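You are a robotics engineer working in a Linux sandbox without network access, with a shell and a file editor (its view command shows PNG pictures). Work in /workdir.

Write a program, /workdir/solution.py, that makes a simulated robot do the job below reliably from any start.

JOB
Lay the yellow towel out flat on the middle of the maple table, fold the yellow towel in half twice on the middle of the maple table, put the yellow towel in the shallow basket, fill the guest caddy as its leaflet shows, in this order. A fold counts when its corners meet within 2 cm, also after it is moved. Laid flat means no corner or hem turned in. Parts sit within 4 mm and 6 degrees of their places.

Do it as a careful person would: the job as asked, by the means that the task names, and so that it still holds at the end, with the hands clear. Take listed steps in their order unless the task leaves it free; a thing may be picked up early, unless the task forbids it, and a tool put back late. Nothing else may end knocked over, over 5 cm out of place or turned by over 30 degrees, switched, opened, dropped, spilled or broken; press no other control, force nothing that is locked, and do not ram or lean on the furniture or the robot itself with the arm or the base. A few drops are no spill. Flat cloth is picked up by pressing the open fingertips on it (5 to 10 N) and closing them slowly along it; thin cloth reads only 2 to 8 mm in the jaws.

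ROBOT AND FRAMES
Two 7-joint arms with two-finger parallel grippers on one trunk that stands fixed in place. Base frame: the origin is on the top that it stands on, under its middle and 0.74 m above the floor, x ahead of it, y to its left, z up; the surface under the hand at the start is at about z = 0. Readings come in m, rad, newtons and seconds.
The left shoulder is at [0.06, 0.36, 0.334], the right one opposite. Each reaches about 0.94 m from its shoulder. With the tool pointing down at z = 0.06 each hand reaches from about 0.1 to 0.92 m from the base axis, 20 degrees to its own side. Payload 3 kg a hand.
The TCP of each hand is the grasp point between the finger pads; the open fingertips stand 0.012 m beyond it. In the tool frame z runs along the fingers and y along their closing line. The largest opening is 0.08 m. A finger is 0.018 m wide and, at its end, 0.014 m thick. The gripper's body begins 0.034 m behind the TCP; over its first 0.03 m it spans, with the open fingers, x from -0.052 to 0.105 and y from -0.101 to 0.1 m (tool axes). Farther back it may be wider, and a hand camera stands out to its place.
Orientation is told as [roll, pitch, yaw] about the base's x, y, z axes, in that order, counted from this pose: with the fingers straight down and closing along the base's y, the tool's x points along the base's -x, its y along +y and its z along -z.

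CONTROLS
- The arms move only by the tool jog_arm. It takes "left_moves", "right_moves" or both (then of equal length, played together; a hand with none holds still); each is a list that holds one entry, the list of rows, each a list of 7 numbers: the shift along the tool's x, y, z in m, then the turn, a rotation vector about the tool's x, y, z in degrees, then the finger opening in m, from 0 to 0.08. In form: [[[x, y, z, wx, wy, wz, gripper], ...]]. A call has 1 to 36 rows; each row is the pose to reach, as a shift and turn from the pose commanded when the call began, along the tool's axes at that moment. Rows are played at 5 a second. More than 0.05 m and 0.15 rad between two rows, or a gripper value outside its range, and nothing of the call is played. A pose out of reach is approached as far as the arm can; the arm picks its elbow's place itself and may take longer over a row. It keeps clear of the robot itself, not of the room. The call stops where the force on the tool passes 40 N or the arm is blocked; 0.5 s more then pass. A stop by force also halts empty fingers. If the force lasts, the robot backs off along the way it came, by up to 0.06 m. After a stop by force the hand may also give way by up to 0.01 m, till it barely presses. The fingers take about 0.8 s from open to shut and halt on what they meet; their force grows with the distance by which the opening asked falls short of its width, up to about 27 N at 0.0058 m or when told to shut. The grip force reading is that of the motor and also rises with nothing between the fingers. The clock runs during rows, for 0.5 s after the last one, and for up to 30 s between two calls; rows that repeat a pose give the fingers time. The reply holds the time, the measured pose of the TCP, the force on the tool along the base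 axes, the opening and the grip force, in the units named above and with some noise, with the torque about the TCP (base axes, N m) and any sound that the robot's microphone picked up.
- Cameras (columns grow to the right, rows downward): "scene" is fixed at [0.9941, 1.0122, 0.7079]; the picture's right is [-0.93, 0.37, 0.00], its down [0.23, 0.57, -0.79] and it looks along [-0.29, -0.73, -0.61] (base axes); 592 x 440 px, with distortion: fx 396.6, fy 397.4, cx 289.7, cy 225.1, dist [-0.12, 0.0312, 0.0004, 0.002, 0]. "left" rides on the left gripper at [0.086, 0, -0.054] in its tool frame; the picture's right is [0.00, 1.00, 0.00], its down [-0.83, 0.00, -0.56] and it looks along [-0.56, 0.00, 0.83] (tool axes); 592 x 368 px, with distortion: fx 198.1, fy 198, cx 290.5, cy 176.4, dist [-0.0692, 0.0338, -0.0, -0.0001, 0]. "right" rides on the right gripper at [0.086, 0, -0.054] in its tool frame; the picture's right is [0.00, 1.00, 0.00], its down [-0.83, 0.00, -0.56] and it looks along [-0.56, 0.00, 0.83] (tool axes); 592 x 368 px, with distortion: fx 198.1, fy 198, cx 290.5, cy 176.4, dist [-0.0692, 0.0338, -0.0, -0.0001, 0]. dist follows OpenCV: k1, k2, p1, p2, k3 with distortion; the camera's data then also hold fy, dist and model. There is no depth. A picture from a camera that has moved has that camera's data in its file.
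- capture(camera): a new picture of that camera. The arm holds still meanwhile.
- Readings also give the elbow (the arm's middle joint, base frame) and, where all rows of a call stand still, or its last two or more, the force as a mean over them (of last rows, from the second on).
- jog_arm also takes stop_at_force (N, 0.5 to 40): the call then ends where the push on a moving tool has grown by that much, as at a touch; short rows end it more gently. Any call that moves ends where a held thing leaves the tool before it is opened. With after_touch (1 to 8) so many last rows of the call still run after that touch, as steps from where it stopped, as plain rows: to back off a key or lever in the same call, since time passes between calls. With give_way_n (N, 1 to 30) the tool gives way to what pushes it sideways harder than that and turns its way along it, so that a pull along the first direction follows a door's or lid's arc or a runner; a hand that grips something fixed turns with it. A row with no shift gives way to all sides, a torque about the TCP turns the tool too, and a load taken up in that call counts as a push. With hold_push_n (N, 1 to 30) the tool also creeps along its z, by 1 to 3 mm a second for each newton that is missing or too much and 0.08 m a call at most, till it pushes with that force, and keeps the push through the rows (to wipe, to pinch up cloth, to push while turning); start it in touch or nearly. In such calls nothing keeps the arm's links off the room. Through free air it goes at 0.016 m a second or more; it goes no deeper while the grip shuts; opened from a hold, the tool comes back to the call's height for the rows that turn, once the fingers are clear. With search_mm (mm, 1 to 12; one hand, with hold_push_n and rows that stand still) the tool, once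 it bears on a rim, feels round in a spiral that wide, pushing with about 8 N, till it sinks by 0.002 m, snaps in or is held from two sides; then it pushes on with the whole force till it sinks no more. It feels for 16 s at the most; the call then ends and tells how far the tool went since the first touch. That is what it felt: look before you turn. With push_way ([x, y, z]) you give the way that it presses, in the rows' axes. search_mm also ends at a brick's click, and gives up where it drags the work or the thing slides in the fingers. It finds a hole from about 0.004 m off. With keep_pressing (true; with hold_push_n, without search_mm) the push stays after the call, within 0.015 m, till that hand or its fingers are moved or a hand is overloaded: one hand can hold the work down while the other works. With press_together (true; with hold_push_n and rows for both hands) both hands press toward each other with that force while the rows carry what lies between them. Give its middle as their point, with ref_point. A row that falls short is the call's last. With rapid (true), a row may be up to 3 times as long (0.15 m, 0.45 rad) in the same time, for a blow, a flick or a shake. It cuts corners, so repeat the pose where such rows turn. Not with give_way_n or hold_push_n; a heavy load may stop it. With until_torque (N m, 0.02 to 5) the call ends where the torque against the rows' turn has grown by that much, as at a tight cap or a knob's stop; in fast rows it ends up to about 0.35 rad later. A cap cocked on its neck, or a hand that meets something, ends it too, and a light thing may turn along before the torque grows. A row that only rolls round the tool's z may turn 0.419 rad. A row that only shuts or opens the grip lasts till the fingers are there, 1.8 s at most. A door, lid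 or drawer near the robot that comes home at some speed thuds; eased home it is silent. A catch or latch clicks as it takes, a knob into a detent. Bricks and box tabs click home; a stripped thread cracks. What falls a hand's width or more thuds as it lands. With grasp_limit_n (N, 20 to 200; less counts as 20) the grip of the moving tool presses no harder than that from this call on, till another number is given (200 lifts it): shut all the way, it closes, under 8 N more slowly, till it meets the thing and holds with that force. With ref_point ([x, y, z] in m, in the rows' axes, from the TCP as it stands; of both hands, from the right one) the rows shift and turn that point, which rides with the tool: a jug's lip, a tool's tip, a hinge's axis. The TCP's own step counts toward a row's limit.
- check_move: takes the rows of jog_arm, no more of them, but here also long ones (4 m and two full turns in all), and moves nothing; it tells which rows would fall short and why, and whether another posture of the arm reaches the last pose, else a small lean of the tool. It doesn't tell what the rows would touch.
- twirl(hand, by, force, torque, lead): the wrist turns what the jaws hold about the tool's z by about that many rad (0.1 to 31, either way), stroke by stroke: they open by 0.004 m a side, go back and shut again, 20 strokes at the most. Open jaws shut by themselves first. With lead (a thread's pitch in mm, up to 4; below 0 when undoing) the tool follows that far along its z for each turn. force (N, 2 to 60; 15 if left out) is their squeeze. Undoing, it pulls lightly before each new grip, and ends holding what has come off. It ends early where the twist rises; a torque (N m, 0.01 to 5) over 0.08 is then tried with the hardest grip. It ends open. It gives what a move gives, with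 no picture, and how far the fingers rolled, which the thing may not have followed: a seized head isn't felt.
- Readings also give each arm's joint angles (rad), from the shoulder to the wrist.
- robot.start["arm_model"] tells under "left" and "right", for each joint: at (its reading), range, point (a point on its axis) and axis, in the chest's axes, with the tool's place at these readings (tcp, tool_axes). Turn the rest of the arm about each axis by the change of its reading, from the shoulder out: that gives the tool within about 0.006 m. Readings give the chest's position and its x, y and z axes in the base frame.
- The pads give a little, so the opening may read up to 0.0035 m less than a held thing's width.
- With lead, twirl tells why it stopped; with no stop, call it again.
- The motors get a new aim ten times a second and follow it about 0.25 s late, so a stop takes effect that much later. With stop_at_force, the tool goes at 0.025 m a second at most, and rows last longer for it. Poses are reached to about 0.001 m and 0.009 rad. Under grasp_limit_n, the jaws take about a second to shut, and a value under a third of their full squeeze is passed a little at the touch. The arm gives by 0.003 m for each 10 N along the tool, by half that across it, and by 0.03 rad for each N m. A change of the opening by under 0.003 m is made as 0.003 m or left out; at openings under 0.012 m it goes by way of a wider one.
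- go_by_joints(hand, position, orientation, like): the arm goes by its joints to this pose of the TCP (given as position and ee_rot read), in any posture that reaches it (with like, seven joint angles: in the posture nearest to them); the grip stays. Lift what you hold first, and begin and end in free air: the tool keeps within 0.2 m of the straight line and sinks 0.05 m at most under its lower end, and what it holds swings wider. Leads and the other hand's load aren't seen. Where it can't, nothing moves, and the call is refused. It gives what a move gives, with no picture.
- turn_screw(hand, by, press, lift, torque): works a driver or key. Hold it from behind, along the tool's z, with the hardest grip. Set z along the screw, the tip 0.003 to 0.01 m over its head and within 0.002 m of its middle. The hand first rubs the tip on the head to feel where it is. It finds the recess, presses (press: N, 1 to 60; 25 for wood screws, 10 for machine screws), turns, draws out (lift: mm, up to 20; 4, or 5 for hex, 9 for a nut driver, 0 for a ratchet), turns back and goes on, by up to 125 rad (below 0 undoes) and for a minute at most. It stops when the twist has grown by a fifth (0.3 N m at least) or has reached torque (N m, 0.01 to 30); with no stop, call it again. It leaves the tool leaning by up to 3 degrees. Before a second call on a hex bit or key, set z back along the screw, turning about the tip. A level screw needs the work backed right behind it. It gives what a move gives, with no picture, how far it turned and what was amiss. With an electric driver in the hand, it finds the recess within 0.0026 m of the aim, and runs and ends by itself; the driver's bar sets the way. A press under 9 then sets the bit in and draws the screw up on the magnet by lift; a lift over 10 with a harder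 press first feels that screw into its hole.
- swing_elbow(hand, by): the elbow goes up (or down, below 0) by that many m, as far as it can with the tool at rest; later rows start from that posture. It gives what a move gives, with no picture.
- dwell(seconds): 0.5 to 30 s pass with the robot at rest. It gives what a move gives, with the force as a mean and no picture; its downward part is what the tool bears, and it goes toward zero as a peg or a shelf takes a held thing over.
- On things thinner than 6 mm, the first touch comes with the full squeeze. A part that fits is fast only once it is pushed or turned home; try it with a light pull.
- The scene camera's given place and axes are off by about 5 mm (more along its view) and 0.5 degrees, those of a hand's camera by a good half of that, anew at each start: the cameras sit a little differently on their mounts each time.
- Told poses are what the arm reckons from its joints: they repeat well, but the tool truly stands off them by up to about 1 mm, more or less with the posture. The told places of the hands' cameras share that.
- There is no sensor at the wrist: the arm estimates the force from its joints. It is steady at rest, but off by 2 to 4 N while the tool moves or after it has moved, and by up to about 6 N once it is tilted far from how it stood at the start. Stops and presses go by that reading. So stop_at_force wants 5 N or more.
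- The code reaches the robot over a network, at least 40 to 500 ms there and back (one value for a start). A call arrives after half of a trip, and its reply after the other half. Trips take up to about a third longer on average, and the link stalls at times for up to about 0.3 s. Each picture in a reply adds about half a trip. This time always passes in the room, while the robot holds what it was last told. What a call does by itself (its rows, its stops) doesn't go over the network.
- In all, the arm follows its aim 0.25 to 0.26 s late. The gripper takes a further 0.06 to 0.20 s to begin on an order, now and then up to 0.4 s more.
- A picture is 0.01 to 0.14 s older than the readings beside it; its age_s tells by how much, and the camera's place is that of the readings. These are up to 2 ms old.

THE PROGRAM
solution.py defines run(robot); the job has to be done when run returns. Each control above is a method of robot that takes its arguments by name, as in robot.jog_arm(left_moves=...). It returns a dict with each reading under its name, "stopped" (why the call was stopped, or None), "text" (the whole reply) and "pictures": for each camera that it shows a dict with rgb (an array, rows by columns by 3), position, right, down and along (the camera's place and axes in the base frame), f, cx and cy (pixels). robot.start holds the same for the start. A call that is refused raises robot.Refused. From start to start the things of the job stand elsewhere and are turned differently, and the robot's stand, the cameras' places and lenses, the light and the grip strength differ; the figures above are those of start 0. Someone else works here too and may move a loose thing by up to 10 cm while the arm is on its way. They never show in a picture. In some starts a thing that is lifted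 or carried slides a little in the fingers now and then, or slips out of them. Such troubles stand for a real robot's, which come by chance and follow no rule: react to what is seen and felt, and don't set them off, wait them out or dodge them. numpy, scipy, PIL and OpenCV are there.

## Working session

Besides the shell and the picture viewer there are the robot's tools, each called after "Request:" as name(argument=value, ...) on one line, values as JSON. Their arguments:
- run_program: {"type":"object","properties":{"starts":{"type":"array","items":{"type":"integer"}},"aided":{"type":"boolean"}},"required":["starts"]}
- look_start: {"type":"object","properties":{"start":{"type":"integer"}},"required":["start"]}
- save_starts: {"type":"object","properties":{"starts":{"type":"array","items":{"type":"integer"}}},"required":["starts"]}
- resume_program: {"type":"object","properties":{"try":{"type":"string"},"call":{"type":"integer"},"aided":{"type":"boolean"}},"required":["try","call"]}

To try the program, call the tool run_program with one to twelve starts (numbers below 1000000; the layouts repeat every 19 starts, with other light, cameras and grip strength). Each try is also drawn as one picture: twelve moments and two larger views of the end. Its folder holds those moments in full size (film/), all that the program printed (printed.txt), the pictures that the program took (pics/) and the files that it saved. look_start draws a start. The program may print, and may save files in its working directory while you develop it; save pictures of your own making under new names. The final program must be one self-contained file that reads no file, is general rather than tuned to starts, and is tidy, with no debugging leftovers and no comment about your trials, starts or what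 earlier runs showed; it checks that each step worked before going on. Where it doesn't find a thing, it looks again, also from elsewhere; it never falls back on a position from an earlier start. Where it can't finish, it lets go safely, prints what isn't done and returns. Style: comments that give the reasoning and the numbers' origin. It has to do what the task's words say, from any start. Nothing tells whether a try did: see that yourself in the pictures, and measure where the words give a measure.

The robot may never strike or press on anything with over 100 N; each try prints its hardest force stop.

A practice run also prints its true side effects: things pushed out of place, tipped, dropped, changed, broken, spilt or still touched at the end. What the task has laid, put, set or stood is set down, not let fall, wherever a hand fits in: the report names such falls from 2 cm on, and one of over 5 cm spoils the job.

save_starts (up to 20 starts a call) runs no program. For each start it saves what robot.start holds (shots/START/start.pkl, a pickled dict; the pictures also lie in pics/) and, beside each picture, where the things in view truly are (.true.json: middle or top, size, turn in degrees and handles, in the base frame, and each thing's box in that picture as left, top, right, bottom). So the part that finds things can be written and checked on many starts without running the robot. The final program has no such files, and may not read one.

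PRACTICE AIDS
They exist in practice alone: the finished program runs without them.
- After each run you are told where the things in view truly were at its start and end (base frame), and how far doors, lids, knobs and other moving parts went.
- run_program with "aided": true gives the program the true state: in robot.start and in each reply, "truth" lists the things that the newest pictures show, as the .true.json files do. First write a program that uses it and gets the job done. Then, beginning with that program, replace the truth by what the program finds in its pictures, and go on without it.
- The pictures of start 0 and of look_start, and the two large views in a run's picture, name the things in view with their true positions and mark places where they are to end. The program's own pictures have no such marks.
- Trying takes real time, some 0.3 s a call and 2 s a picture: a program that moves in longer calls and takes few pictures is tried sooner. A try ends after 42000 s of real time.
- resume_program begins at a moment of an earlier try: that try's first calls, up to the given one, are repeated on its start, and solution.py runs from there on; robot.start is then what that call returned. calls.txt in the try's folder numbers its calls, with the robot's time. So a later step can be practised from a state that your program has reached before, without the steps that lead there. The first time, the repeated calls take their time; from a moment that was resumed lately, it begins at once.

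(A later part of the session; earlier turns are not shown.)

```bash
cd /workdir; ls; wc -l src/*; cat src/1_core.py
```

```text
build.py
dev
pics
runs
shots
solution.py
src
start0
v
  289 src/1_core.py
  448 src/2_vision.py
   57 src/3_common.py
  167 src/4_room.py
  485 src/5_towel.py
  286 src/6_caddy.py
   37 src/7_job.py
 1769 total
"""Lay the towel flat, fold it twice, put it in the basket, fill the guest caddy.

Lengths are in m and angles in degrees, in the base frame: x points to the table's front
edge, y to the robot's left.  Sizes of things are known; every place comes from pictures.
"""
from collections import namedtuple
from contextlib import suppress
from itertools import product

import cv2
import numpy as np
from scipy import ndimage, optimize
from scipy.spatial.transform import Rotation

HANDS = LEFT, RIGHT = "left", "right"
UP = np.array([0.0, 0.0, 1.0])
TOOL_DOWN = np.diag([-1.0, 1.0, -1.0])  # the tool's axes at roll = pitch = yaw = 0
LENS = np.array([0.086, 0.0, -0.054])  # the hand camera in the tool frame
WIDE = 0.08  # the largest opening


class Trouble(Exception):
    """A step did not work; the caller looks again and retries."""


class Refusal(Trouble):
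    """The robot turned a call down, and nothing has moved."""


# A picture that makes no sense may also end in an empty choice or a fit that fails.
MISHAPS = Trouble, ValueError, IndexError, cv2.error


# ------------------------------------------------------------------------------ geometry

def unit(v):
    return np.asarray(v, float) / max(np.linalg.norm(v), 1e-9)


def way(angle):
    """The level unit vector with this bearing."""
    return np.array([np.cos(np.radians(angle)), np.sin(np.radians(angle))])


def bearing(v):
    return np.degrees(np.arctan2(v[1], v[0]))


def nearest(angle, to, period=360):
    """The equivalent of an angle that lies closest to another."""
    return (angle - to + period / 2) % period - period / 2 + to


def spin(angle):
    """Rotation in the plane; points given as rows go into a thing's frame by p @ spin."""
    return np.column_stack([way(angle), way(angle + 90)])


def about(axis, angle):
    return Rotation.from_euler(axis, angle, degrees=True).as_matrix()


def pointing(yaw, tilt=0.0, roll=0.0):
    """Tool axes: fingers down, swung by tilt towards the camera's side and by roll along
    the closing line, then turned about the vertical.  At yaw 0 the camera is on the
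    robot's side."""
    return about("z", yaw) @ about("x", roll) @ about("y", tilt) @ TOOL_DOWN


def at(xy, z):
    """Points of the plane, raised to a height."""
    xy = np.asarray(xy, float)[..., :2]
    return np.concatenate([xy, np.full(xy.shape[:-1] + (1,), float(z))], axis=-1)


def circle(count):
    return way(np.arange(count) * 360 / count).T


def beyond_box(points, half):
    """Signed distance of points from a box of these half sizes round the origin."""
    over = np.abs(points) - half
    return np.linalg.norm(np.maximum(over, 0), axis=-1) + np.minimum(over.max(axis=-1), 0)


class Box(namedtuple("Box", "middle angle half")):
    """A rectangle on the table; angle is the bearing of its first axis."""

    def place(self, local):
        return self.middle + np.asarray(local) @ spin(self.angle).T

    def corners(self):
        return self.place(np.array([[1, 1], [-1, 1], [-1, -1], [1, -1]]) * self.half)

    def outline(self):
        corners = self.corners()
        return np.linspace(corners, np.roll(corners, 1, axis=0), 16).reshape(-1, 2)

    def gap(self, points):
        return beyond_box((points - self.middle) @ spin(self.angle), self.half)


# ------------------------------------------------------------------------------ the robot

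Pose = namedtuple("Pose", "point axes grip", defaults=(None, None))  # None keeps the last


class Arm:
    """One arm's kinematics, from the model that the robot tells."""

    def __init__(self, model, chest):
        self.rest = np.array(model["at"])
        self.low, self.high = np.array(model["range"]).T
        self.points = np.array(model["point"]) + chest
        self.axes = np.array([unit(a) for a in model["axis"]])
        self.tcp = np.array(model["tcp"]) + chest
        self.tool = np.array(model["tool_axes"]).T
        self.shoulder = self.points[0]

    def forward(self, joints):
        turn, shift, points, axes = np.eye(3), np.zeros(3), [], []
        steps = Rotation.from_rotvec(self.axes * (joints - self.rest)[:, None]).as_matrix()
        for step, point, axis in zip(steps, self.points, self.axes):
            points.append(turn @ point + shift)
            axes.append(turn @ axis)
            shift = shift + turn @ (point - step @ point)
            turn = turn @ step
        return turn @ self.tcp + shift, turn @ self.tool, np.array(points), np.array(axes)

    def posture(self, point, axes):
        """Joints for a pose with the elbow on top (third joint at 0), or None."""
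        aim = bearing(point - self.shoulder)
        twist = (bearing(axes[:, 1]) - 90 - aim) * np.sign(self.axes[6, 2])
        twist = np.radians(nearest(twist, np.degrees(self.low[6] + self.high[6]) / 2))
        joints = np.array([np.radians(aim) * np.sign(self.axes[0, 2]), 0.3, 0, 1.9, 0, 1, twist])
        free = [0, 1, 3, 4, 5, 6]
        for _ in range(40):
            joints = np.clip(joints, self.low + 0.05, self.high - 0.05)
            tcp, tool, points, spindles = self.forward(joints)
            miss = np.r_[point - tcp, 0.3 * Rotation.from_matrix(axes @ tool.T).as_rotvec()]
            if np.linalg.norm(miss) < 5e-4:
                return joints
            rates = np.r_[np.cross(spindles, tcp - points).T, 0.3 * spindles.T][:, free]
            step = np.linalg.solve(rates.T @ rates + 1e-4 * np.eye(6), rates.T @ miss)
            joints[free] += np.clip(step, -0.4, 0.4)
        return None

    def stretch(self, point, axes):
        """Distance from shoulder to wrist; the straight arm has 0.719, the folded one 0.23.
        The wrist lies 0.207 behind the TCP and 0.088 off the tool's axis."""
        back = point - 0.207 * axes[:, 2] - self.shoulder
        along = back @ axes[:, 2]
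        return np.hypot(along, np.linalg.norm(back - along * axes[:, 2]) - 0.088)

    def leaned(self, point, axes):
        """The axes, with the fingers swung away from the shoulder if the reach needs it."""
        hinge = unit(np.cross(point - self.shoulder, UP))
        for angle in np.radians(np.arange(0, 46, 2)):
            swung = Rotation.from_rotvec(hinge * angle).as_matrix() @ axes
            if self.stretch(point, swung) < 0.69:
                break
        return swung


class Robot:
    """The controls, spoken to in poses of the base frame."""

    def __init__(self, link):
        self.link, self.now = link, link.start
        chest = np.array(self.now["chest position"])
        self.arm = {h: Arm(self.now["arm_model"][h], chest) for h in HANDS}
        self.grip = {h: self.width(h) if self.width(h) > 0.015 else 0.0 for h in HANDS}
        self.mount = {h: np.zeros(6) for h in HANDS}  # each camera's error on its mount

    def point(self, hand):
        return np.array(self.now[hand + "_position"])

    def axes(self, hand):
        return Rotation.from_euler("xyz", self.now[hand + "_ee_rot"]).as_matrix() @ TOOL_DOWN

    def yaw(self, hand):
        return nearest(bearing(self.axes(hand)[:, 1]) - 90, self.mid_yaw(hand, self.point(hand)))

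    def width(self, hand):
        return self.now[hand + "_grip_width"]

    def reach(self, hand, point, yaw, grip=None, roll=0.0):
        """A pose that points down as steeply as the reach allows."""
        point = np.array(point, float)
        return Pose(point, self.arm[hand].leaned(point, pointing(yaw, 0, roll)), grip)

    def look(self, hand):
        reply = self.link.capture(camera=hand)
        return Picture(reply["pictures"][hand], self.mount[hand])

    def call(self, control, **arguments):
        try:
            self.now = getattr(self.link, control)(**arguments)
        except self.link.Refused as refusal:
            raise Refusal(f"{control} was refused: {refusal}") from None
        return self.now["stopped"]

    def play(self, paths, **options):
        """Plays poses row by row and returns why the call stopped, if it did.  A call
        without options is meant to arrive, so there a stop is trouble."""
        for first in range(0, len(next(iter(paths.values()))), 36):
            part = {h: path[first:first + 36] for h, path in paths.items()}
            rows = {}
            for hand, poses in part.items():
                origin, back = self.point(hand), self.axes(hand).T
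                rows[hand + "_moves"] = [[np.r_[
                    back @ (p.point - origin),
                    Rotation.from_matrix(back @ p.axes).as_rotvec(degrees=True),
                    np.clip(p.grip, 0, WIDE)].tolist() for p in poses]]
                self.grip[hand] = poses[-1].grip
            stopped = self.call("jog_arm", **rows, **options)
            short = max(np.linalg.norm(self.point(h) - p[-1].point) for h, p in part.items())
            if not options and (stopped or short > 0.015):
                note('SHORT',stopped,*[np.r_[self.point(h),p[-1].point] for h,p in part.items()],*[np.array(self.now[h+'_joint angles']) for h in part])  #DBG
                raise Trouble(stopped or f"a hand fell {short * 1000:.0f} mm short")
            if stopped:
                return stopped
        return None

    def move(self, ways, step=0.045, rest=0, **options):
        """Takes the hands through their waypoints together, by at most step and 0.14 rad
        a row (0.4 rad when only rolling), and then stands still for rest rows."""
        paths = {h: [Pose(self.point(h), self.axes(h), self.grip[h])] for h in ways}
        for goals in zip(*ways.values()):
            legs, count = {}, 1
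            for hand, goal in zip(ways, goals):
                old = paths[hand][-1]
                new = Pose(*(o if g is None else np.asarray(g, float) for o, g in zip(old, goal)))
                turn = Rotation.from_matrix(old.axes.T @ new.axes).as_rotvec()
                shift = np.linalg.norm(new.point - old.point)
                rolls = shift < 1e-6 and np.linalg.norm(turn[:2]) < 1e-6
                count = max(count, shift / step, np.linalg.norm(turn) / (0.4 if rolls else 0.14))
                legs[hand] = old, new, turn
            for t in np.linspace(0, 1, int(np.ceil(count)) + 1)[1:]:
                for hand, (old, new, turn) in legs.items():
                    paths[hand].append(Pose(old.point + t * (new.point - old.point),
                                            old.axes @ Rotation.from_rotvec(t * turn).as_matrix(),
                                            old.grip + t * (new.grip - old.grip)))
        return self.play({h: p[1:] + p[-1:] * rest for h, p in paths.items()}, **options)

    def go(self, hand, *poses, **options):
        return self.move({hand: poses}, **options)

    def by_joints(self, hand, pose):
        """Goes to a pose in the posture with the elbow on top."""
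        joints = self.arm[hand].posture(pose.point, pose.axes)
        if joints is None:
            raise Trouble(f"the {hand} hand cannot reach {np.round(pose.point, 2)}")
        angles = Rotation.from_matrix(pose.axes @ TOOL_DOWN).as_euler("xyz")
        stopped = self.call("go_by_joints", hand=hand, position=pose.point.tolist(),
                            orientation=angles.tolist(), like=joints.tolist())
        if stopped:
            raise Trouble(stopped)

    def travel(self, goals):
        """A move through free air.  Rows turn the short way round, so a long turn of the
        wrist starts with a plain roll.  They also let the elbow wander, so an arm whose
        elbow has sunk goes by its joints."""
        for hand, goal in goals.items():
            now, then = self.now[hand + "_joint angles"], self.arm[hand].posture(goal.point, goal.axes)
            if then is None:  # the rows may still get there, with the elbow to one side
                continue
            roll = np.degrees(then[6] - now[6]) * (1 if hand == RIGHT else -1)
            if abs(now[2]) > 0.7 and self.point(hand)[2] > 0.2 and goal.point[2] > 0.2:
                with suppress(Refusal):  # where it finds no way, the rows may
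                    self.by_joints(hand, goal)
                    continue
            if abs(roll) > 75:
                self.go(hand, *(Pose(None, self.axes(hand) @ about("z", roll * k)) for k in (0.4, 0.8)))
        self.move({hand: [goal] for hand, goal in goals.items()})

    def mid_yaw(self, hand, xy):
        """The middle of the wrist's range of 328 degrees: 45 inwards of the arm's bearing."""
        return bearing(xy[:2] - self.arm[hand].shoulder[:2]) + (45 if hand == RIGHT else -45)

    def yaws(self, hand, xy):
        return 10 * (round(self.mid_yaw(hand, xy) / 10) + np.arange(-14, 15))


def overhead(xy, height, yaw=0.0, tilt=15.0, grip=WIDE):
    """The pose that puts a hand's camera at this place."""
    axes = pointing(yaw, tilt)
    return Pose(at(xy, height) - axes @ LENS, axes, grip)
```

```bash
cd /workdir; cat src/5_towel.py | head -420
```

```text
# ------------------------------------------------------------------------------ the towel

# A pinch: the jaws' opening, the TCP's height with the fingertips on the cloth, the push.
Pinch = namedtuple("Pinch", "opening z push")
CORNER = Pinch(0.046, 0.018, 8)
# By layers: the thicker the stack, the more has to be gathered to lift its lowest layer.
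STACK = {1: Pinch(0.05, 0.018, 8), 2: Pinch(0.056, 0.023, 9), 4: Pinch(WIDE, 0.032, 10)}
# By layers: how the hanging stack is drawn in, as x from the table's edge, z, the hands' roll
# and their common sway.  It is 3 cm thick at its foot, and all of that has to clear the edge at
# first.  A bend at the fingers shears the layers, so they roll as far as the table allows; the
# sway keeps the nearer arm's wrist from going straight.
DRAW_IN = {1: ((0.033, 0.151, 30, 0), (-0.032, 0.042, 25, 0), (-0.092, 0.034, 15, 0), (-0.21, 0.028, 10, 0)),
           2: ((0.033, 0.083, 30, 0), (-0.032, 0.042, 25, 5), (-0.092, 0.036, 23, 11), (-0.15, 0.034, 21, 11))}
PULL = {LEFT: -90, RIGHT: 90}  # the bearing of the cloth from each hand when both hold it


def pinch_spot(outline, tip, closing, deeper):
    """The place nearest to a tip at which both fingertips stand wholly on the cloth, or
    evenly astride it where it is too narrow for that."""
    spots = Sheet(tip, (0.07, 0.07), 0.003).xy.reshape(-1, 2)
    spots = spots[np.linalg.norm(spots - tip, axis=1) < 0.048 + 1.4 * deeper]
    pad = way(closing) * (CORNER.opening / 2 + 0.007)
    lack = sum(np.maximum(need + deeper - depth_in(outline, spots + shift), 0) ** 2
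               for shift, need in ((-pad, 0.01), (0, 0.016), (pad, 0.01)))
    return spots[np.argmin(np.linalg.norm(spots - tip, axis=1) + lack / 0.002)]


def back_to_back(middle, z, span, angle=90, lean=10, roll=0):
    """Poses of both hands, the left at this bearing from the right.  They lean apart so that
    their bodies have room; roll swings the fingers towards the table's front edge."""
    half, (left, right) = way(angle) * span / 2, np.broadcast_to(lean, 2)
    return {LEFT: Pose(at(middle + half, z), pointing(angle - 180, -left, roll)),
            RIGHT: Pose(at(middle - half, z), pointing(angle, -right, -roll))}


class Towel:
    """Spreads, folds and stows the towel."""

    def __init__(self, robot, room):
        self.robot, self.room = robot, room
        self.misses = 0  # pinches in a row that lifted nothing; each changes the next a little
        self.done = 0  # how many of its steps are done
        self.box = None  # the rectangle that the towel should fill now
        self.crease = None  # the side of the basket to which the last crease points
        tray, caddy = (box.corners()[:, 1].max() for box in (room.tray, room.caddy))
        # Lying flat it keeps 2 cm from the front edge, and as far from tray and caddy as the
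        # right arm's reach to its middle allows.
        self.middle = np.array([room.edge - 0.157, min(max(tray + 0.26, caddy + 0.245), 0.32)])
        self.y_wide = max(self.middle[1], caddy + 0.265)  # for its diagonal
        # The right hand's y in the folds: clear of tray and caddy, and within its reach.
        self.y_fold = max(min(max(tray + 0.12, caddy + 0.06), 0.155), caddy + 0.04)
        note('towel plan', self.middle, self.y_wide, self.y_fold)  #DBG

    # ---- hands

    def together(self, steps, **options):
        return self.robot.move({hand: [step[hand] for step in steps] for hand in steps[0]}, **options)

    def holds(self, hand):
        return self.robot.grip[hand] == 0 and self.robot.width(hand) > 0.002

    def aside(self):
        """The right hand's place while the left one works."""
        return Pose(np.array([0.52, self.middle[1] - 0.45, 0.3]), pointing(30), CORNER.opening)

    def pinch(self, poses, kind, ahead=(0, 0)):
        """Presses the open fingertips on the cloth and closes them along it.  If a way ahead
        is given, the hands draw back so that their rear fingers stay where they are."""
        robot = self.robot
        for hand, pose in poses.items():
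            robot.travel({hand: Pose(pose.point + UP * 0.1, pose.axes, kind.opening)})
        self.together([{hand: Pose(pose.point + UP * 0.02) for hand, pose in poses.items()}], step=0.03)
        self.together([poses], step=0.005, stop_at_force=12)
        opening, wait = kind.opening, 4
        for _ in range(4):  # cloth that slips under the fingers stops the call; they close on
            grips = [opening] * wait + list(np.linspace(opening, 0, 2 + int(opening / 0.007))[1:])
            backs = [at(ahead, 0) * min(opening - grip, max(opening - 0.02, 0)) / 2 for grip in grips]
            if not robot.play({h: [Pose(robot.point(h) - back, robot.axes(h), grip) for back, grip in zip(backs, grips)]
                               for h in poses}, hold_push_n=kind.push):
                break
            opening, wait = max(map(robot.width, poses)), 0
        note(' pinched', 'm%d' % self.misses, *[np.r_[robot.point(h) * 1000, robot.width(h) * 1000, robot.yaw(h)] for h in poses])  #DBG
        if not all(map(self.holds, poses)):
            self.let_go(poses)
            raise Trouble("a pinch came up empty")

    def unpinch(self, hands, kind, ahead=(0, 0)):
        """Opening under pressure, with the same way ahead, undoes a pinch."""
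        robot, rows = self.robot, {}
        for hand in hands:
            point, axes, shut = robot.point(hand), robot.axes(hand), robot.width(hand)
            grips = np.r_[np.linspace(shut + 0.003, kind.opening, 9), kind.opening]
            rows[hand] = [Pose(point, axes, 0.0)] * 4 + [Pose(point + at(ahead, 0) * (g - shut) / 2, axes, g) for g in grips]
        robot.play(rows, hold_push_n=kind.push)
        self.lift(hands, 0.09)

    def pick_up(self, poses, by):
        self.misses += 1
        self.pinch(poses, CORNER)
        try:
            self.lift(poses, by)
        except Trouble:  # what a hand still holds goes back to where it lay
            self.together([{hand: Pose(pose.point + UP * 0.01) for hand, pose in poses.items()}], step=0.03)
            self.let_go(poses)
            raise
        self.misses = 0

    def lift(self, hands, by):
        self.together([{hand: Pose(self.robot.point(hand) + UP * by) for hand in hands}], step=0.03)

    def let_go(self, hands, stroke=()):
        """Opens the fingers, takes them through the poses of a stroke, if any, and lifts them."""
        robot = self.robot
        self.together([{hand: Pose(None, None, CORNER.opening) for hand in hands}], rest=1)
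        if stroke:
            self.together(stroke, step=0.015)
        self.together([{h: Pose(at(robot.point(h), max(robot.point(h)[2], 0.13))) for h in hands}], step=0.03)

    def set_down(self):
        """After a mishap: what the hands still hold is brought down over the free space.  If
        it slips on the way, the hands are looked over anew; if they are stuck, they open."""
        try:
            persist(self.empty_hands, lambda: None)
        except Trouble:
            self.together([{hand: Pose(None, None, CORNER.opening) for hand in HANDS}], rest=1)

    def empty_hands(self):
        robot = self.robot
        for hand in HANDS:
            if robot.point(hand)[2] < 0.05 or robot.grip[hand] == 0 and not self.holds(hand):
                self.let_go([hand])
        full = [hand for hand in HANDS if self.holds(hand)]
        if len(full) == 1:
            idle = other(full[0])
            robot.go(idle, Pose(at(robot.point(idle), max(robot.point(idle)[2], 0.2))))
            robot.travel({idle: parked(idle)})
        if full:
            free = self.middle if len(full) == 2 else [self.middle[0], self.y_fold + 0.09]
            shift = free - np.mean([robot.point(hand)[:2] for hand in full], axis=0)
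            path = [{h: at(robot.point(h)[:2] + shift + [x, 0], z) for h in full} for x, z in ((0.03, 0.3), (-0.03, 0.06))]
            self.together([{h: Pose(p, robot.arm[h].leaned(p, robot.axes(h))) for h, p in step.items()} for step in path],
                          step=0.03)
            self.let_go(full)

    def look(self, xy=None, z=0.005, yaw=0):
        """A picture of the work space, or of a place, and the towel's outline in it."""
        def finder(picture):
            outline = find_outline(picture, z)
            return None if outline is None else (picture, outline)
        robot, xy = self.robot, self.middle if xy is None else xy
        eye = np.array([xy[0], max(xy[1], -0.02)]) - 0.03 * way(yaw)  # the left arm's reach
        robot.travel({RIGHT: self.aside(), LEFT: overhead(eye, 0.38, yaw, 15, None)})
        seen = finder(robot.look(LEFT)) or search(robot, LEFT, finder, "towel", xy - [0.1, 0], 0.5)
        report(robot, 'look', seen[1])  #DBG
        return seen

    def measure(self, xy, z, yaw=0):
        """The towel's rectangle, its flaw and the pictures.  In views from opposite sides the
        errors of the camera's mounting and of the assumed height cancel."""
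        pictures, outlines = zip(*(self.look(xy, z, yaw - turn) for turn in (0, 180)))
        boxes, flaws = zip(*map(fit_cloth, outlines))
        return Box(*(np.mean(values, axis=0) for values in zip(*boxes))), np.mean(flaws), pictures

    # ---- spreading

    def corner_grip(self, hand, outline, tip, inward, skew, both):
        """A pose for pinching a tip, with the closing line about skew off the inward way,
        and the hand's yaw once it pulls against the other.  The fingers may lean about their
        closing line only, or one of them would miss the cloth."""
        robot, options = self.robot, []
        for closing in bearing(inward) + skew + np.array([0, 30, -30, 60, -60, 90]):
            xy = pinch_spot(outline, tip, closing, 0.004 * (self.misses % 4))
            centre, later = robot.mid_yaw(hand, xy), robot.mid_yaw(hand, self.middle - 0.18 * way(PULL[hand]))
            for side, tilt in product((-90, 90), (0, -10, 10, -20, 20)):
                yaw = nearest(closing + side, centre)
                held = nearest(yaw + PULL[hand] - bearing(inward), later)
                pose = Pose(at(xy, CORNER.z), pointing(yaw, tilt))
                body = pose.point + hand_underside(CORNER.opening) @ pose.axes.T
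                if (max(abs(yaw - centre), abs(held - later)) < 148 and (abs(held - yaw) < 150 or not both)
                        and robot.arm[hand].stretch(*pose[:2]) < 0.695 and self.room.clearance(body) > 0.004):
                    options.append((abs(tilt) + 0.08 * abs(held + 0.1 * PULL[hand]), pose, held))
            if options:
                return min(options, key=lambda option: option[0])[1:]
        return None

    def pinch_tip(self, hand, outline, tips):
        """Takes the first of these tips that it can and returns the hand's yaw for pulling.
        Closing across the tip, both fingers meet cloth of the same thickness; a corner that
        lies quite flat may only give in to the next try, along a hem."""
        grips = (self.corner_grip(hand, outline, tip.xy, sum(tip.sides), 90 + 45 * self.misses, hand == RIGHT)
                 for tip in tips)
        pose, yaw = next(filter(None, grips), (None, None))
        if pose is None:
            raise Trouble("no tip of the towel is within reach")
        self.pick_up({hand: pose}, 0.13)
        return yaw

    def dangle(self, point, yaw):
        """The left hand's pose with the towel hanging from it, as near this yaw as it can."""
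        centre = self.robot.mid_yaw(LEFT, np.array(point))
        return self.robot.reach(LEFT, point, np.clip(yaw, centre - 145, centre + 145))

    def hang(self, yaw):
        """Lets the towel hang from the left hand and returns how long it hangs, seen from
        the side by the right hand."""
        robot, top = self.robot, at(self.middle - [0.03, 0.2], 0.57)
        robot.travel({LEFT: self.dangle(top, yaw), RIGHT: overhead(top[:2] - [0, 0.33], 0.3, 90, -35, None)})
        robot.call("dwell", seconds=0.5)
        picture = robot.look(RIGHT)
        mask = towel_mask(picture)
        if mask is None or not self.holds(LEFT):
            raise Trouble("the towel does not hang from the hand")
        rays = picture.rays(np.argwhere(mask)[:, ::-1])
        heights = picture.eye[2] + rays[:, 2] * (top[1] - picture.eye[1]) / np.maximum(rays[:, 1], 0.1)
        return float(np.clip(top[2] - np.percentile(heights, 0.1), 0.28, 0.52))

    def trail(self, length, yaw):
        """Draws the hanging towel to the left, so that its lowest tip trails on the table."""
        robot, (x, y) = self.robot, self.middle
        path = (x - 0.03, y - 0.2, length + 0.035), (x - 0.02, y + 0.08, length - 0.1), (x - 0.02, y + 0.2, max(length - 0.22, 0.08))
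        robot.move({LEFT: [self.dangle(point, yaw) for point in path], RIGHT: [Pose(None), self.aside(), Pose(None)]},
                   step=0.04)

    def trailing_tips(self, outline):
        end = outline[np.argmin(outline[:, 1])]
        tips = sorted(find_tips(outline), key=lambda tip: tip.xy[1] + 0.006 * tip.flaw)
        return [tip for tip in tips if tip.xy[1] < end[1] + 0.03] + [Tip(end, [way(45), way(135)], 9)]

    def catch_trailing_tip(self):
        robot = self.robot
        robot.travel({RIGHT: robot.reach(RIGHT, at(self.middle - [0.01, 0.13], 0.23), 30)})
        outline = find_outline(robot.look(RIGHT))
        if outline is None:
            raise Trouble("the trailing towel is not to be seen")
        report(robot, 'trailed', outline)  #DBG
        return self.pinch_tip(RIGHT, outline, self.trailing_tips(outline)[:1])

    def abreast(self, yaws, y, span, path):
        """Poses of two hands that hold the towel by an edge along y, for each (x, z)."""
        return [{hand: self.robot.reach(hand, (x, y - way(PULL[hand])[1] * span / 2, z), yaws[hand])
                 for hand in HANDS} for x, z in path]

    def stretch(self, yaws, y, slack, most):
        """Holds the towel up and draws the hands apart until it is taut; returns the span."""
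        self.together(self.abreast(yaws, y, slack, [(0.5, 0.32)]))
        self.together(self.abreast(yaws, y, most, [(0.5, 0.32)]), step=0.01, stop_at_force=5)
        span = np.linalg.norm(self.robot.point(LEFT) - self.robot.point(RIGHT))
        note(' taut', slack, span, most, *map(self.robot.width, HANDS))  #DBG
        if not all(map(self.holds, HANDS)):
            raise Trouble("the towel slid out of the fingers")
        return span

    def lay_diagonal(self, outline):
        """Whatever point the towel hangs by, a corner is lowest; hanging by a corner, the
        opposite one is.  Stretched between these two and laid down, it shows the other two
        corners as two flaps."""
        robot, x = self.robot, self.room.edge
        tips = sorted(find_tips(outline), key=lambda tip: tip.flaw)
        tips = tips[self.misses // 3:] + tips + self.trailing_tips(outline)
        for _ in range(5):
            yaw = self.pinch_tip(LEFT, outline, tips)
            length = self.hang(yaw)
            note(' hangs', length)  #DBG
            self.trail(length, yaw)
            if length > 0.425:  # the diagonal is 0.497, less what the pinch takes
                break
            robot.go(LEFT, robot.reach(LEFT, at(self.middle + [-0.02, 0.18], 0.07), yaw))
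            self.let_go([LEFT])
            _, outline = self.look()
            tips = self.trailing_tips(outline)
        else:
            raise Trouble("no corner of the towel was caught")
        yaws = {LEFT: yaw, RIGHT: persist(self.catch_trailing_tip, lambda: None, 4)}
        span = self.stretch(yaws, self.y_wide, length - 0.11, length) - 0.025
        self.together(self.abreast(yaws, self.y_wide, span, [(x - 0.32, 0.26), (x - 0.22, 0.18), (x - 0.11, 0.08), (x - 0.075, 0.03)]),
                      step=0.035)
        self.let_go(HANDS)

    def long_hem(self, picture, outline):
        """Grips for the two ends of a long hem that nothing lies on, or None.  The fingers
        close along the hem, for a pleat across the pull holds best."""
        hems = []
        for tip, side in product(find_tips(outline), (0, 1)):
            if tip.flaw < 1.3:
                points, clear = trace_hem(picture, tip, side)
                length = np.linalg.norm(points[-1] - points[0])
                if length > 0.3 and clear > 0.85:
                    ends = min(t.flaw + 40 * np.linalg.norm(t.xy - points[-1]) for t in find_tips(outline))
                    hems.append((tip.flaw + min(ends, 3) + 20 * abs(length - 0.405) - 10 * clear + 2 * points[:, 0].mean(), points))
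        for cost, points in sorted(hems, key=lambda hem: hem[0]):
            right, left = points[[0, -1]] if points[0, 1] < points[-1, 1] else points[[-1, 0]]
            grips = {LEFT: self.corner_grip(LEFT, outline, left, right - left, 0, True),
                     RIGHT: self.corner_grip(RIGHT, outline, right, left - right, 0, True)}
            note(' hem', cost, right, left, bool(grips[LEFT]), bool(grips[RIGHT]))  #DBG
            if all(grips.values()):
                return grips
        return None

    def lay_by_hem(self, grips, nearly_flat):
        """Lifts the towel by a long hem, so that it falls open, and lays it down.  The hem
        that was not held comes out straight, so a first lay leaves that one on the near side
        for the last lay, which draws the towel in over the table's edge."""
        x, y = self.room.edge, self.middle[1]
        self.pick_up({hand: grip[0] for hand, grip in grips.items()}, 0.1)
        span = np.linalg.norm(self.robot.point(LEFT) - self.robot.point(RIGHT))
        yaws = {hand: grip[1] for hand, grip in grips.items()}
        span = self.stretch(yaws, y, min(span - 0.04, 0.3), 0.39) - 0.012
        if nearly_flat:
            self.together(self.abreast(yaws, y, span, [(x + 0.035, 0.31)]), rest=6)  # till it stops swinging
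            near = self.middle[0] - TOWEL_HALF[1] + 0.015
            path = [(x + 0.025, 0.22), (near + 0.04, 0.045), (near, 0.022)]
        else:
            # A whole hem spans 0.31.  With less, a flap may fall ahead and must not pass the edge.
            end = x - (0.06 if span > 0.295 else 0.1)
            path = [(x - 0.33, 0.3), (x - 0.31, 0.26), (end - 0.03, 0.04), (end, 0.025)]
        self.together(self.abreast(yaws, y, span, path), step=0.03)
        self.let_go(HANDS)

    def lies_flat(self, outline):
        box, flaw = fit_cloth(outline)
        return (share_open(outline) > 0.93 and flaw < 0.018 and (box.half > TOWEL_HALF - [0.011, 0.006]).all()
                and abs(box.angle - 90) < 10 and np.linalg.norm(box.middle - self.middle) < 0.035)

    def spread(self):
        """Looks and acts until the towel lies flat in its place."""
        before = 0.0  # how open it lay before the last lay by a hem
        for _ in range(24):
            try:
                picture, outline = self.look()
                if self.lies_flat(outline):
                    return
                share = share_open(outline)
                grips = self.misses < 4 and (share > 0.8 or share > before + 0.08) and self.long_hem(picture, outline)
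                if grips:
                    self.lay_by_hem(grips, share > 0.72)
                else:
                    self.lay_diagonal(outline)
                before = share if grips else 0.0
            except MISHAPS as trouble:
                tell(trouble)
                self.set_down()
        raise Trouble("the towel would not lie flat")

    # ---- folding

    def inspect(self, layers):
        """Measures the towel and checks it against the rectangle that it should fill.  Halves
        that miss each other by 2 cm make that 1 cm too wide or crooked."""
        z = layers * LAYER - 0.003
        box, flaw, pictures = self.measure(self.box.middle, z)
        note('check', layers, (box.half - self.box.half) * 2000, flaw * 1000, box.middle, box.angle, 'ledge', layers > 1 and ledge(pictures, box, 0, z) * 1000)  #DBG
        flaws, sizes = {1: (0.018, 0.009), 2: (0.017, 0.005), 4: (0.015, 0.0045)}[layers]
        if (flaw > flaws or not (np.abs(box.half - self.box.half) < sizes).all()
                or layers == 4 and ledge(pictures, box, 0, z) > 0.0185):
            raise Trouble("the towel's corners do not meet" if layers > 1 else "the towel is not flat")
        return box

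    def fold(self, layers):
        """Lifts the towel by its middle line, so that the halves hang evenly side by side.
        Turned, and drawn in over the table's edge, they stay straight and together; the new
        crease ends as the near side."""
        robot, edge, kind = self.robot, self.room.edge, STACK[layers]
        # After a miss, more cloth is gathered, and harder.
        kind = kind._replace(opening=kind.opening + 0.012 * min(self.misses, 2), push=kind.push + min(self.misses, 1))
        box = self.inspect(layers)
        length, span = box.half[0], 2 * box.half[1] - 0.04
        lean = 10 if layers == 1 else 21  # one behind the other, the wrists need 0.3 between them
        side = 1 if self.middle[1] > 0 else -1  # the nearer arm takes the far end of the line
        # The bend at the fingers draws the lowest layer in by about its thickness.  So the half
        # that ends below gets 3 mm more, and the first fold is set 5 mm askew towards the side
        # that the second will take to the bottom.
        angle = nearest(box.angle + 90, 90 - 90 * side, 180) - (0.7 * side if layers == 1 else 0)
        line, high, y = box.middle + 0.003 * way(angle - 90), length + 0.028, self.y_fold + span / 2
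        self.misses += 1
        self.pinch(back_to_back(line, kind.z, span, angle, lean), kind)
        # Two layers doubled read 8 to 11 mm in the jaws, one alone 4 to 7.5 mm.
        if layers == 2 and min(map(robot.width, HANDS)) < 0.0078:
            self.unpinch(HANDS, kind)
            raise Trouble("a layer of the towel was left behind")
        self.together([back_to_back(line, high, span, angle, lean)], step=0.03)
        note('  lifted', *map(robot.width, HANDS))  #DBG
        self.misses, path = 0, DRAW_IN[layers]
        self.together([back_to_back(line + t * ([0.6, y] - line), high, span, angle + t * (90 - angle), lean)
                       for t in np.arange(1, 7) / 6] + [back_to_back([edge + path[0][0], y], high, span, roll=30)], rest=3)
        self.together([back_to_back([edge + x, y], z, span, 90, (10 + side * sway, 10 - side * sway), roll)
                       for x, z, roll, sway in path], step=0.025)
        note('  laid', *map(robot.width, HANDS))  #DBG
        # A stroke lays over the pleats that stand at the ends of the first crease.  The hands
        # come upright for it, or their bodies would meet the waiting basket.
        stroke = [back_to_back([edge + path[-1][0] - back, y], 0.033, span) for back in (0.015, 0.045)]
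        self.let_go(HANDS, stroke if layers == 1 else ())
        half = np.array([box.half[1], length / 2])
        self.box = Box(np.array([edge + path[-1][0] - 0.02 + half[1], y]), 90, half)
        self.ends, self.order = 90 - angle, None  #DBG

    # ---- stowing

    def stow(self):
        """Both hands pinch all four layers next to the last crease, where they are tied to
        each other, and draw the towel in over the basket's far rim.  Held at both ends it
        stays straight, and the rim makes its loose edges trail."""
        robot, kind = self.robot, STACK[4]
        box, basket = self.inspect(4), self.room.basket
        # The right hand leans only as its reach needs, for that takes its wrist towards the leaflet.
        right = np.interp(self.room.y_mid, [0.08, 0.33], [2, 20])
        lean = max(24 - right, 10), right
        span, aim = 2 * box.half[0] - 0.05, nearest(basket.angle, 90, 180)
        line = box.middle + (box.half[1] - kind.opening / 2 - 0.007) * way(box.angle + 90)
        stack(self, 'start', box.angle + 90)  #DBG
        # A finger that moved on the loose side would drag the top layer in.
        self.pinch(back_to_back(line, kind.z, span, box.angle, lean), kind, way(box.angle + 90))
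        stack(self, 'pinch', box.angle + 90)  #DBG
        low = max(robot.point(hand)[2] for hand in HANDS) + BASKET_FLOOR + 0.002

        def over(*path):
            return [back_to_back(basket.middle + u * way(aim - 90), z, span, aim, lean) for u, z in path]
        self.together([back_to_back(line, 0.15, span, box.angle, lean)], step=0.025)
        stack(self, 'hang ', box.angle + 90)  #DBG
        self.together(over((0.16, 0.15), (0.12, 0.12)), step=0.03)
```

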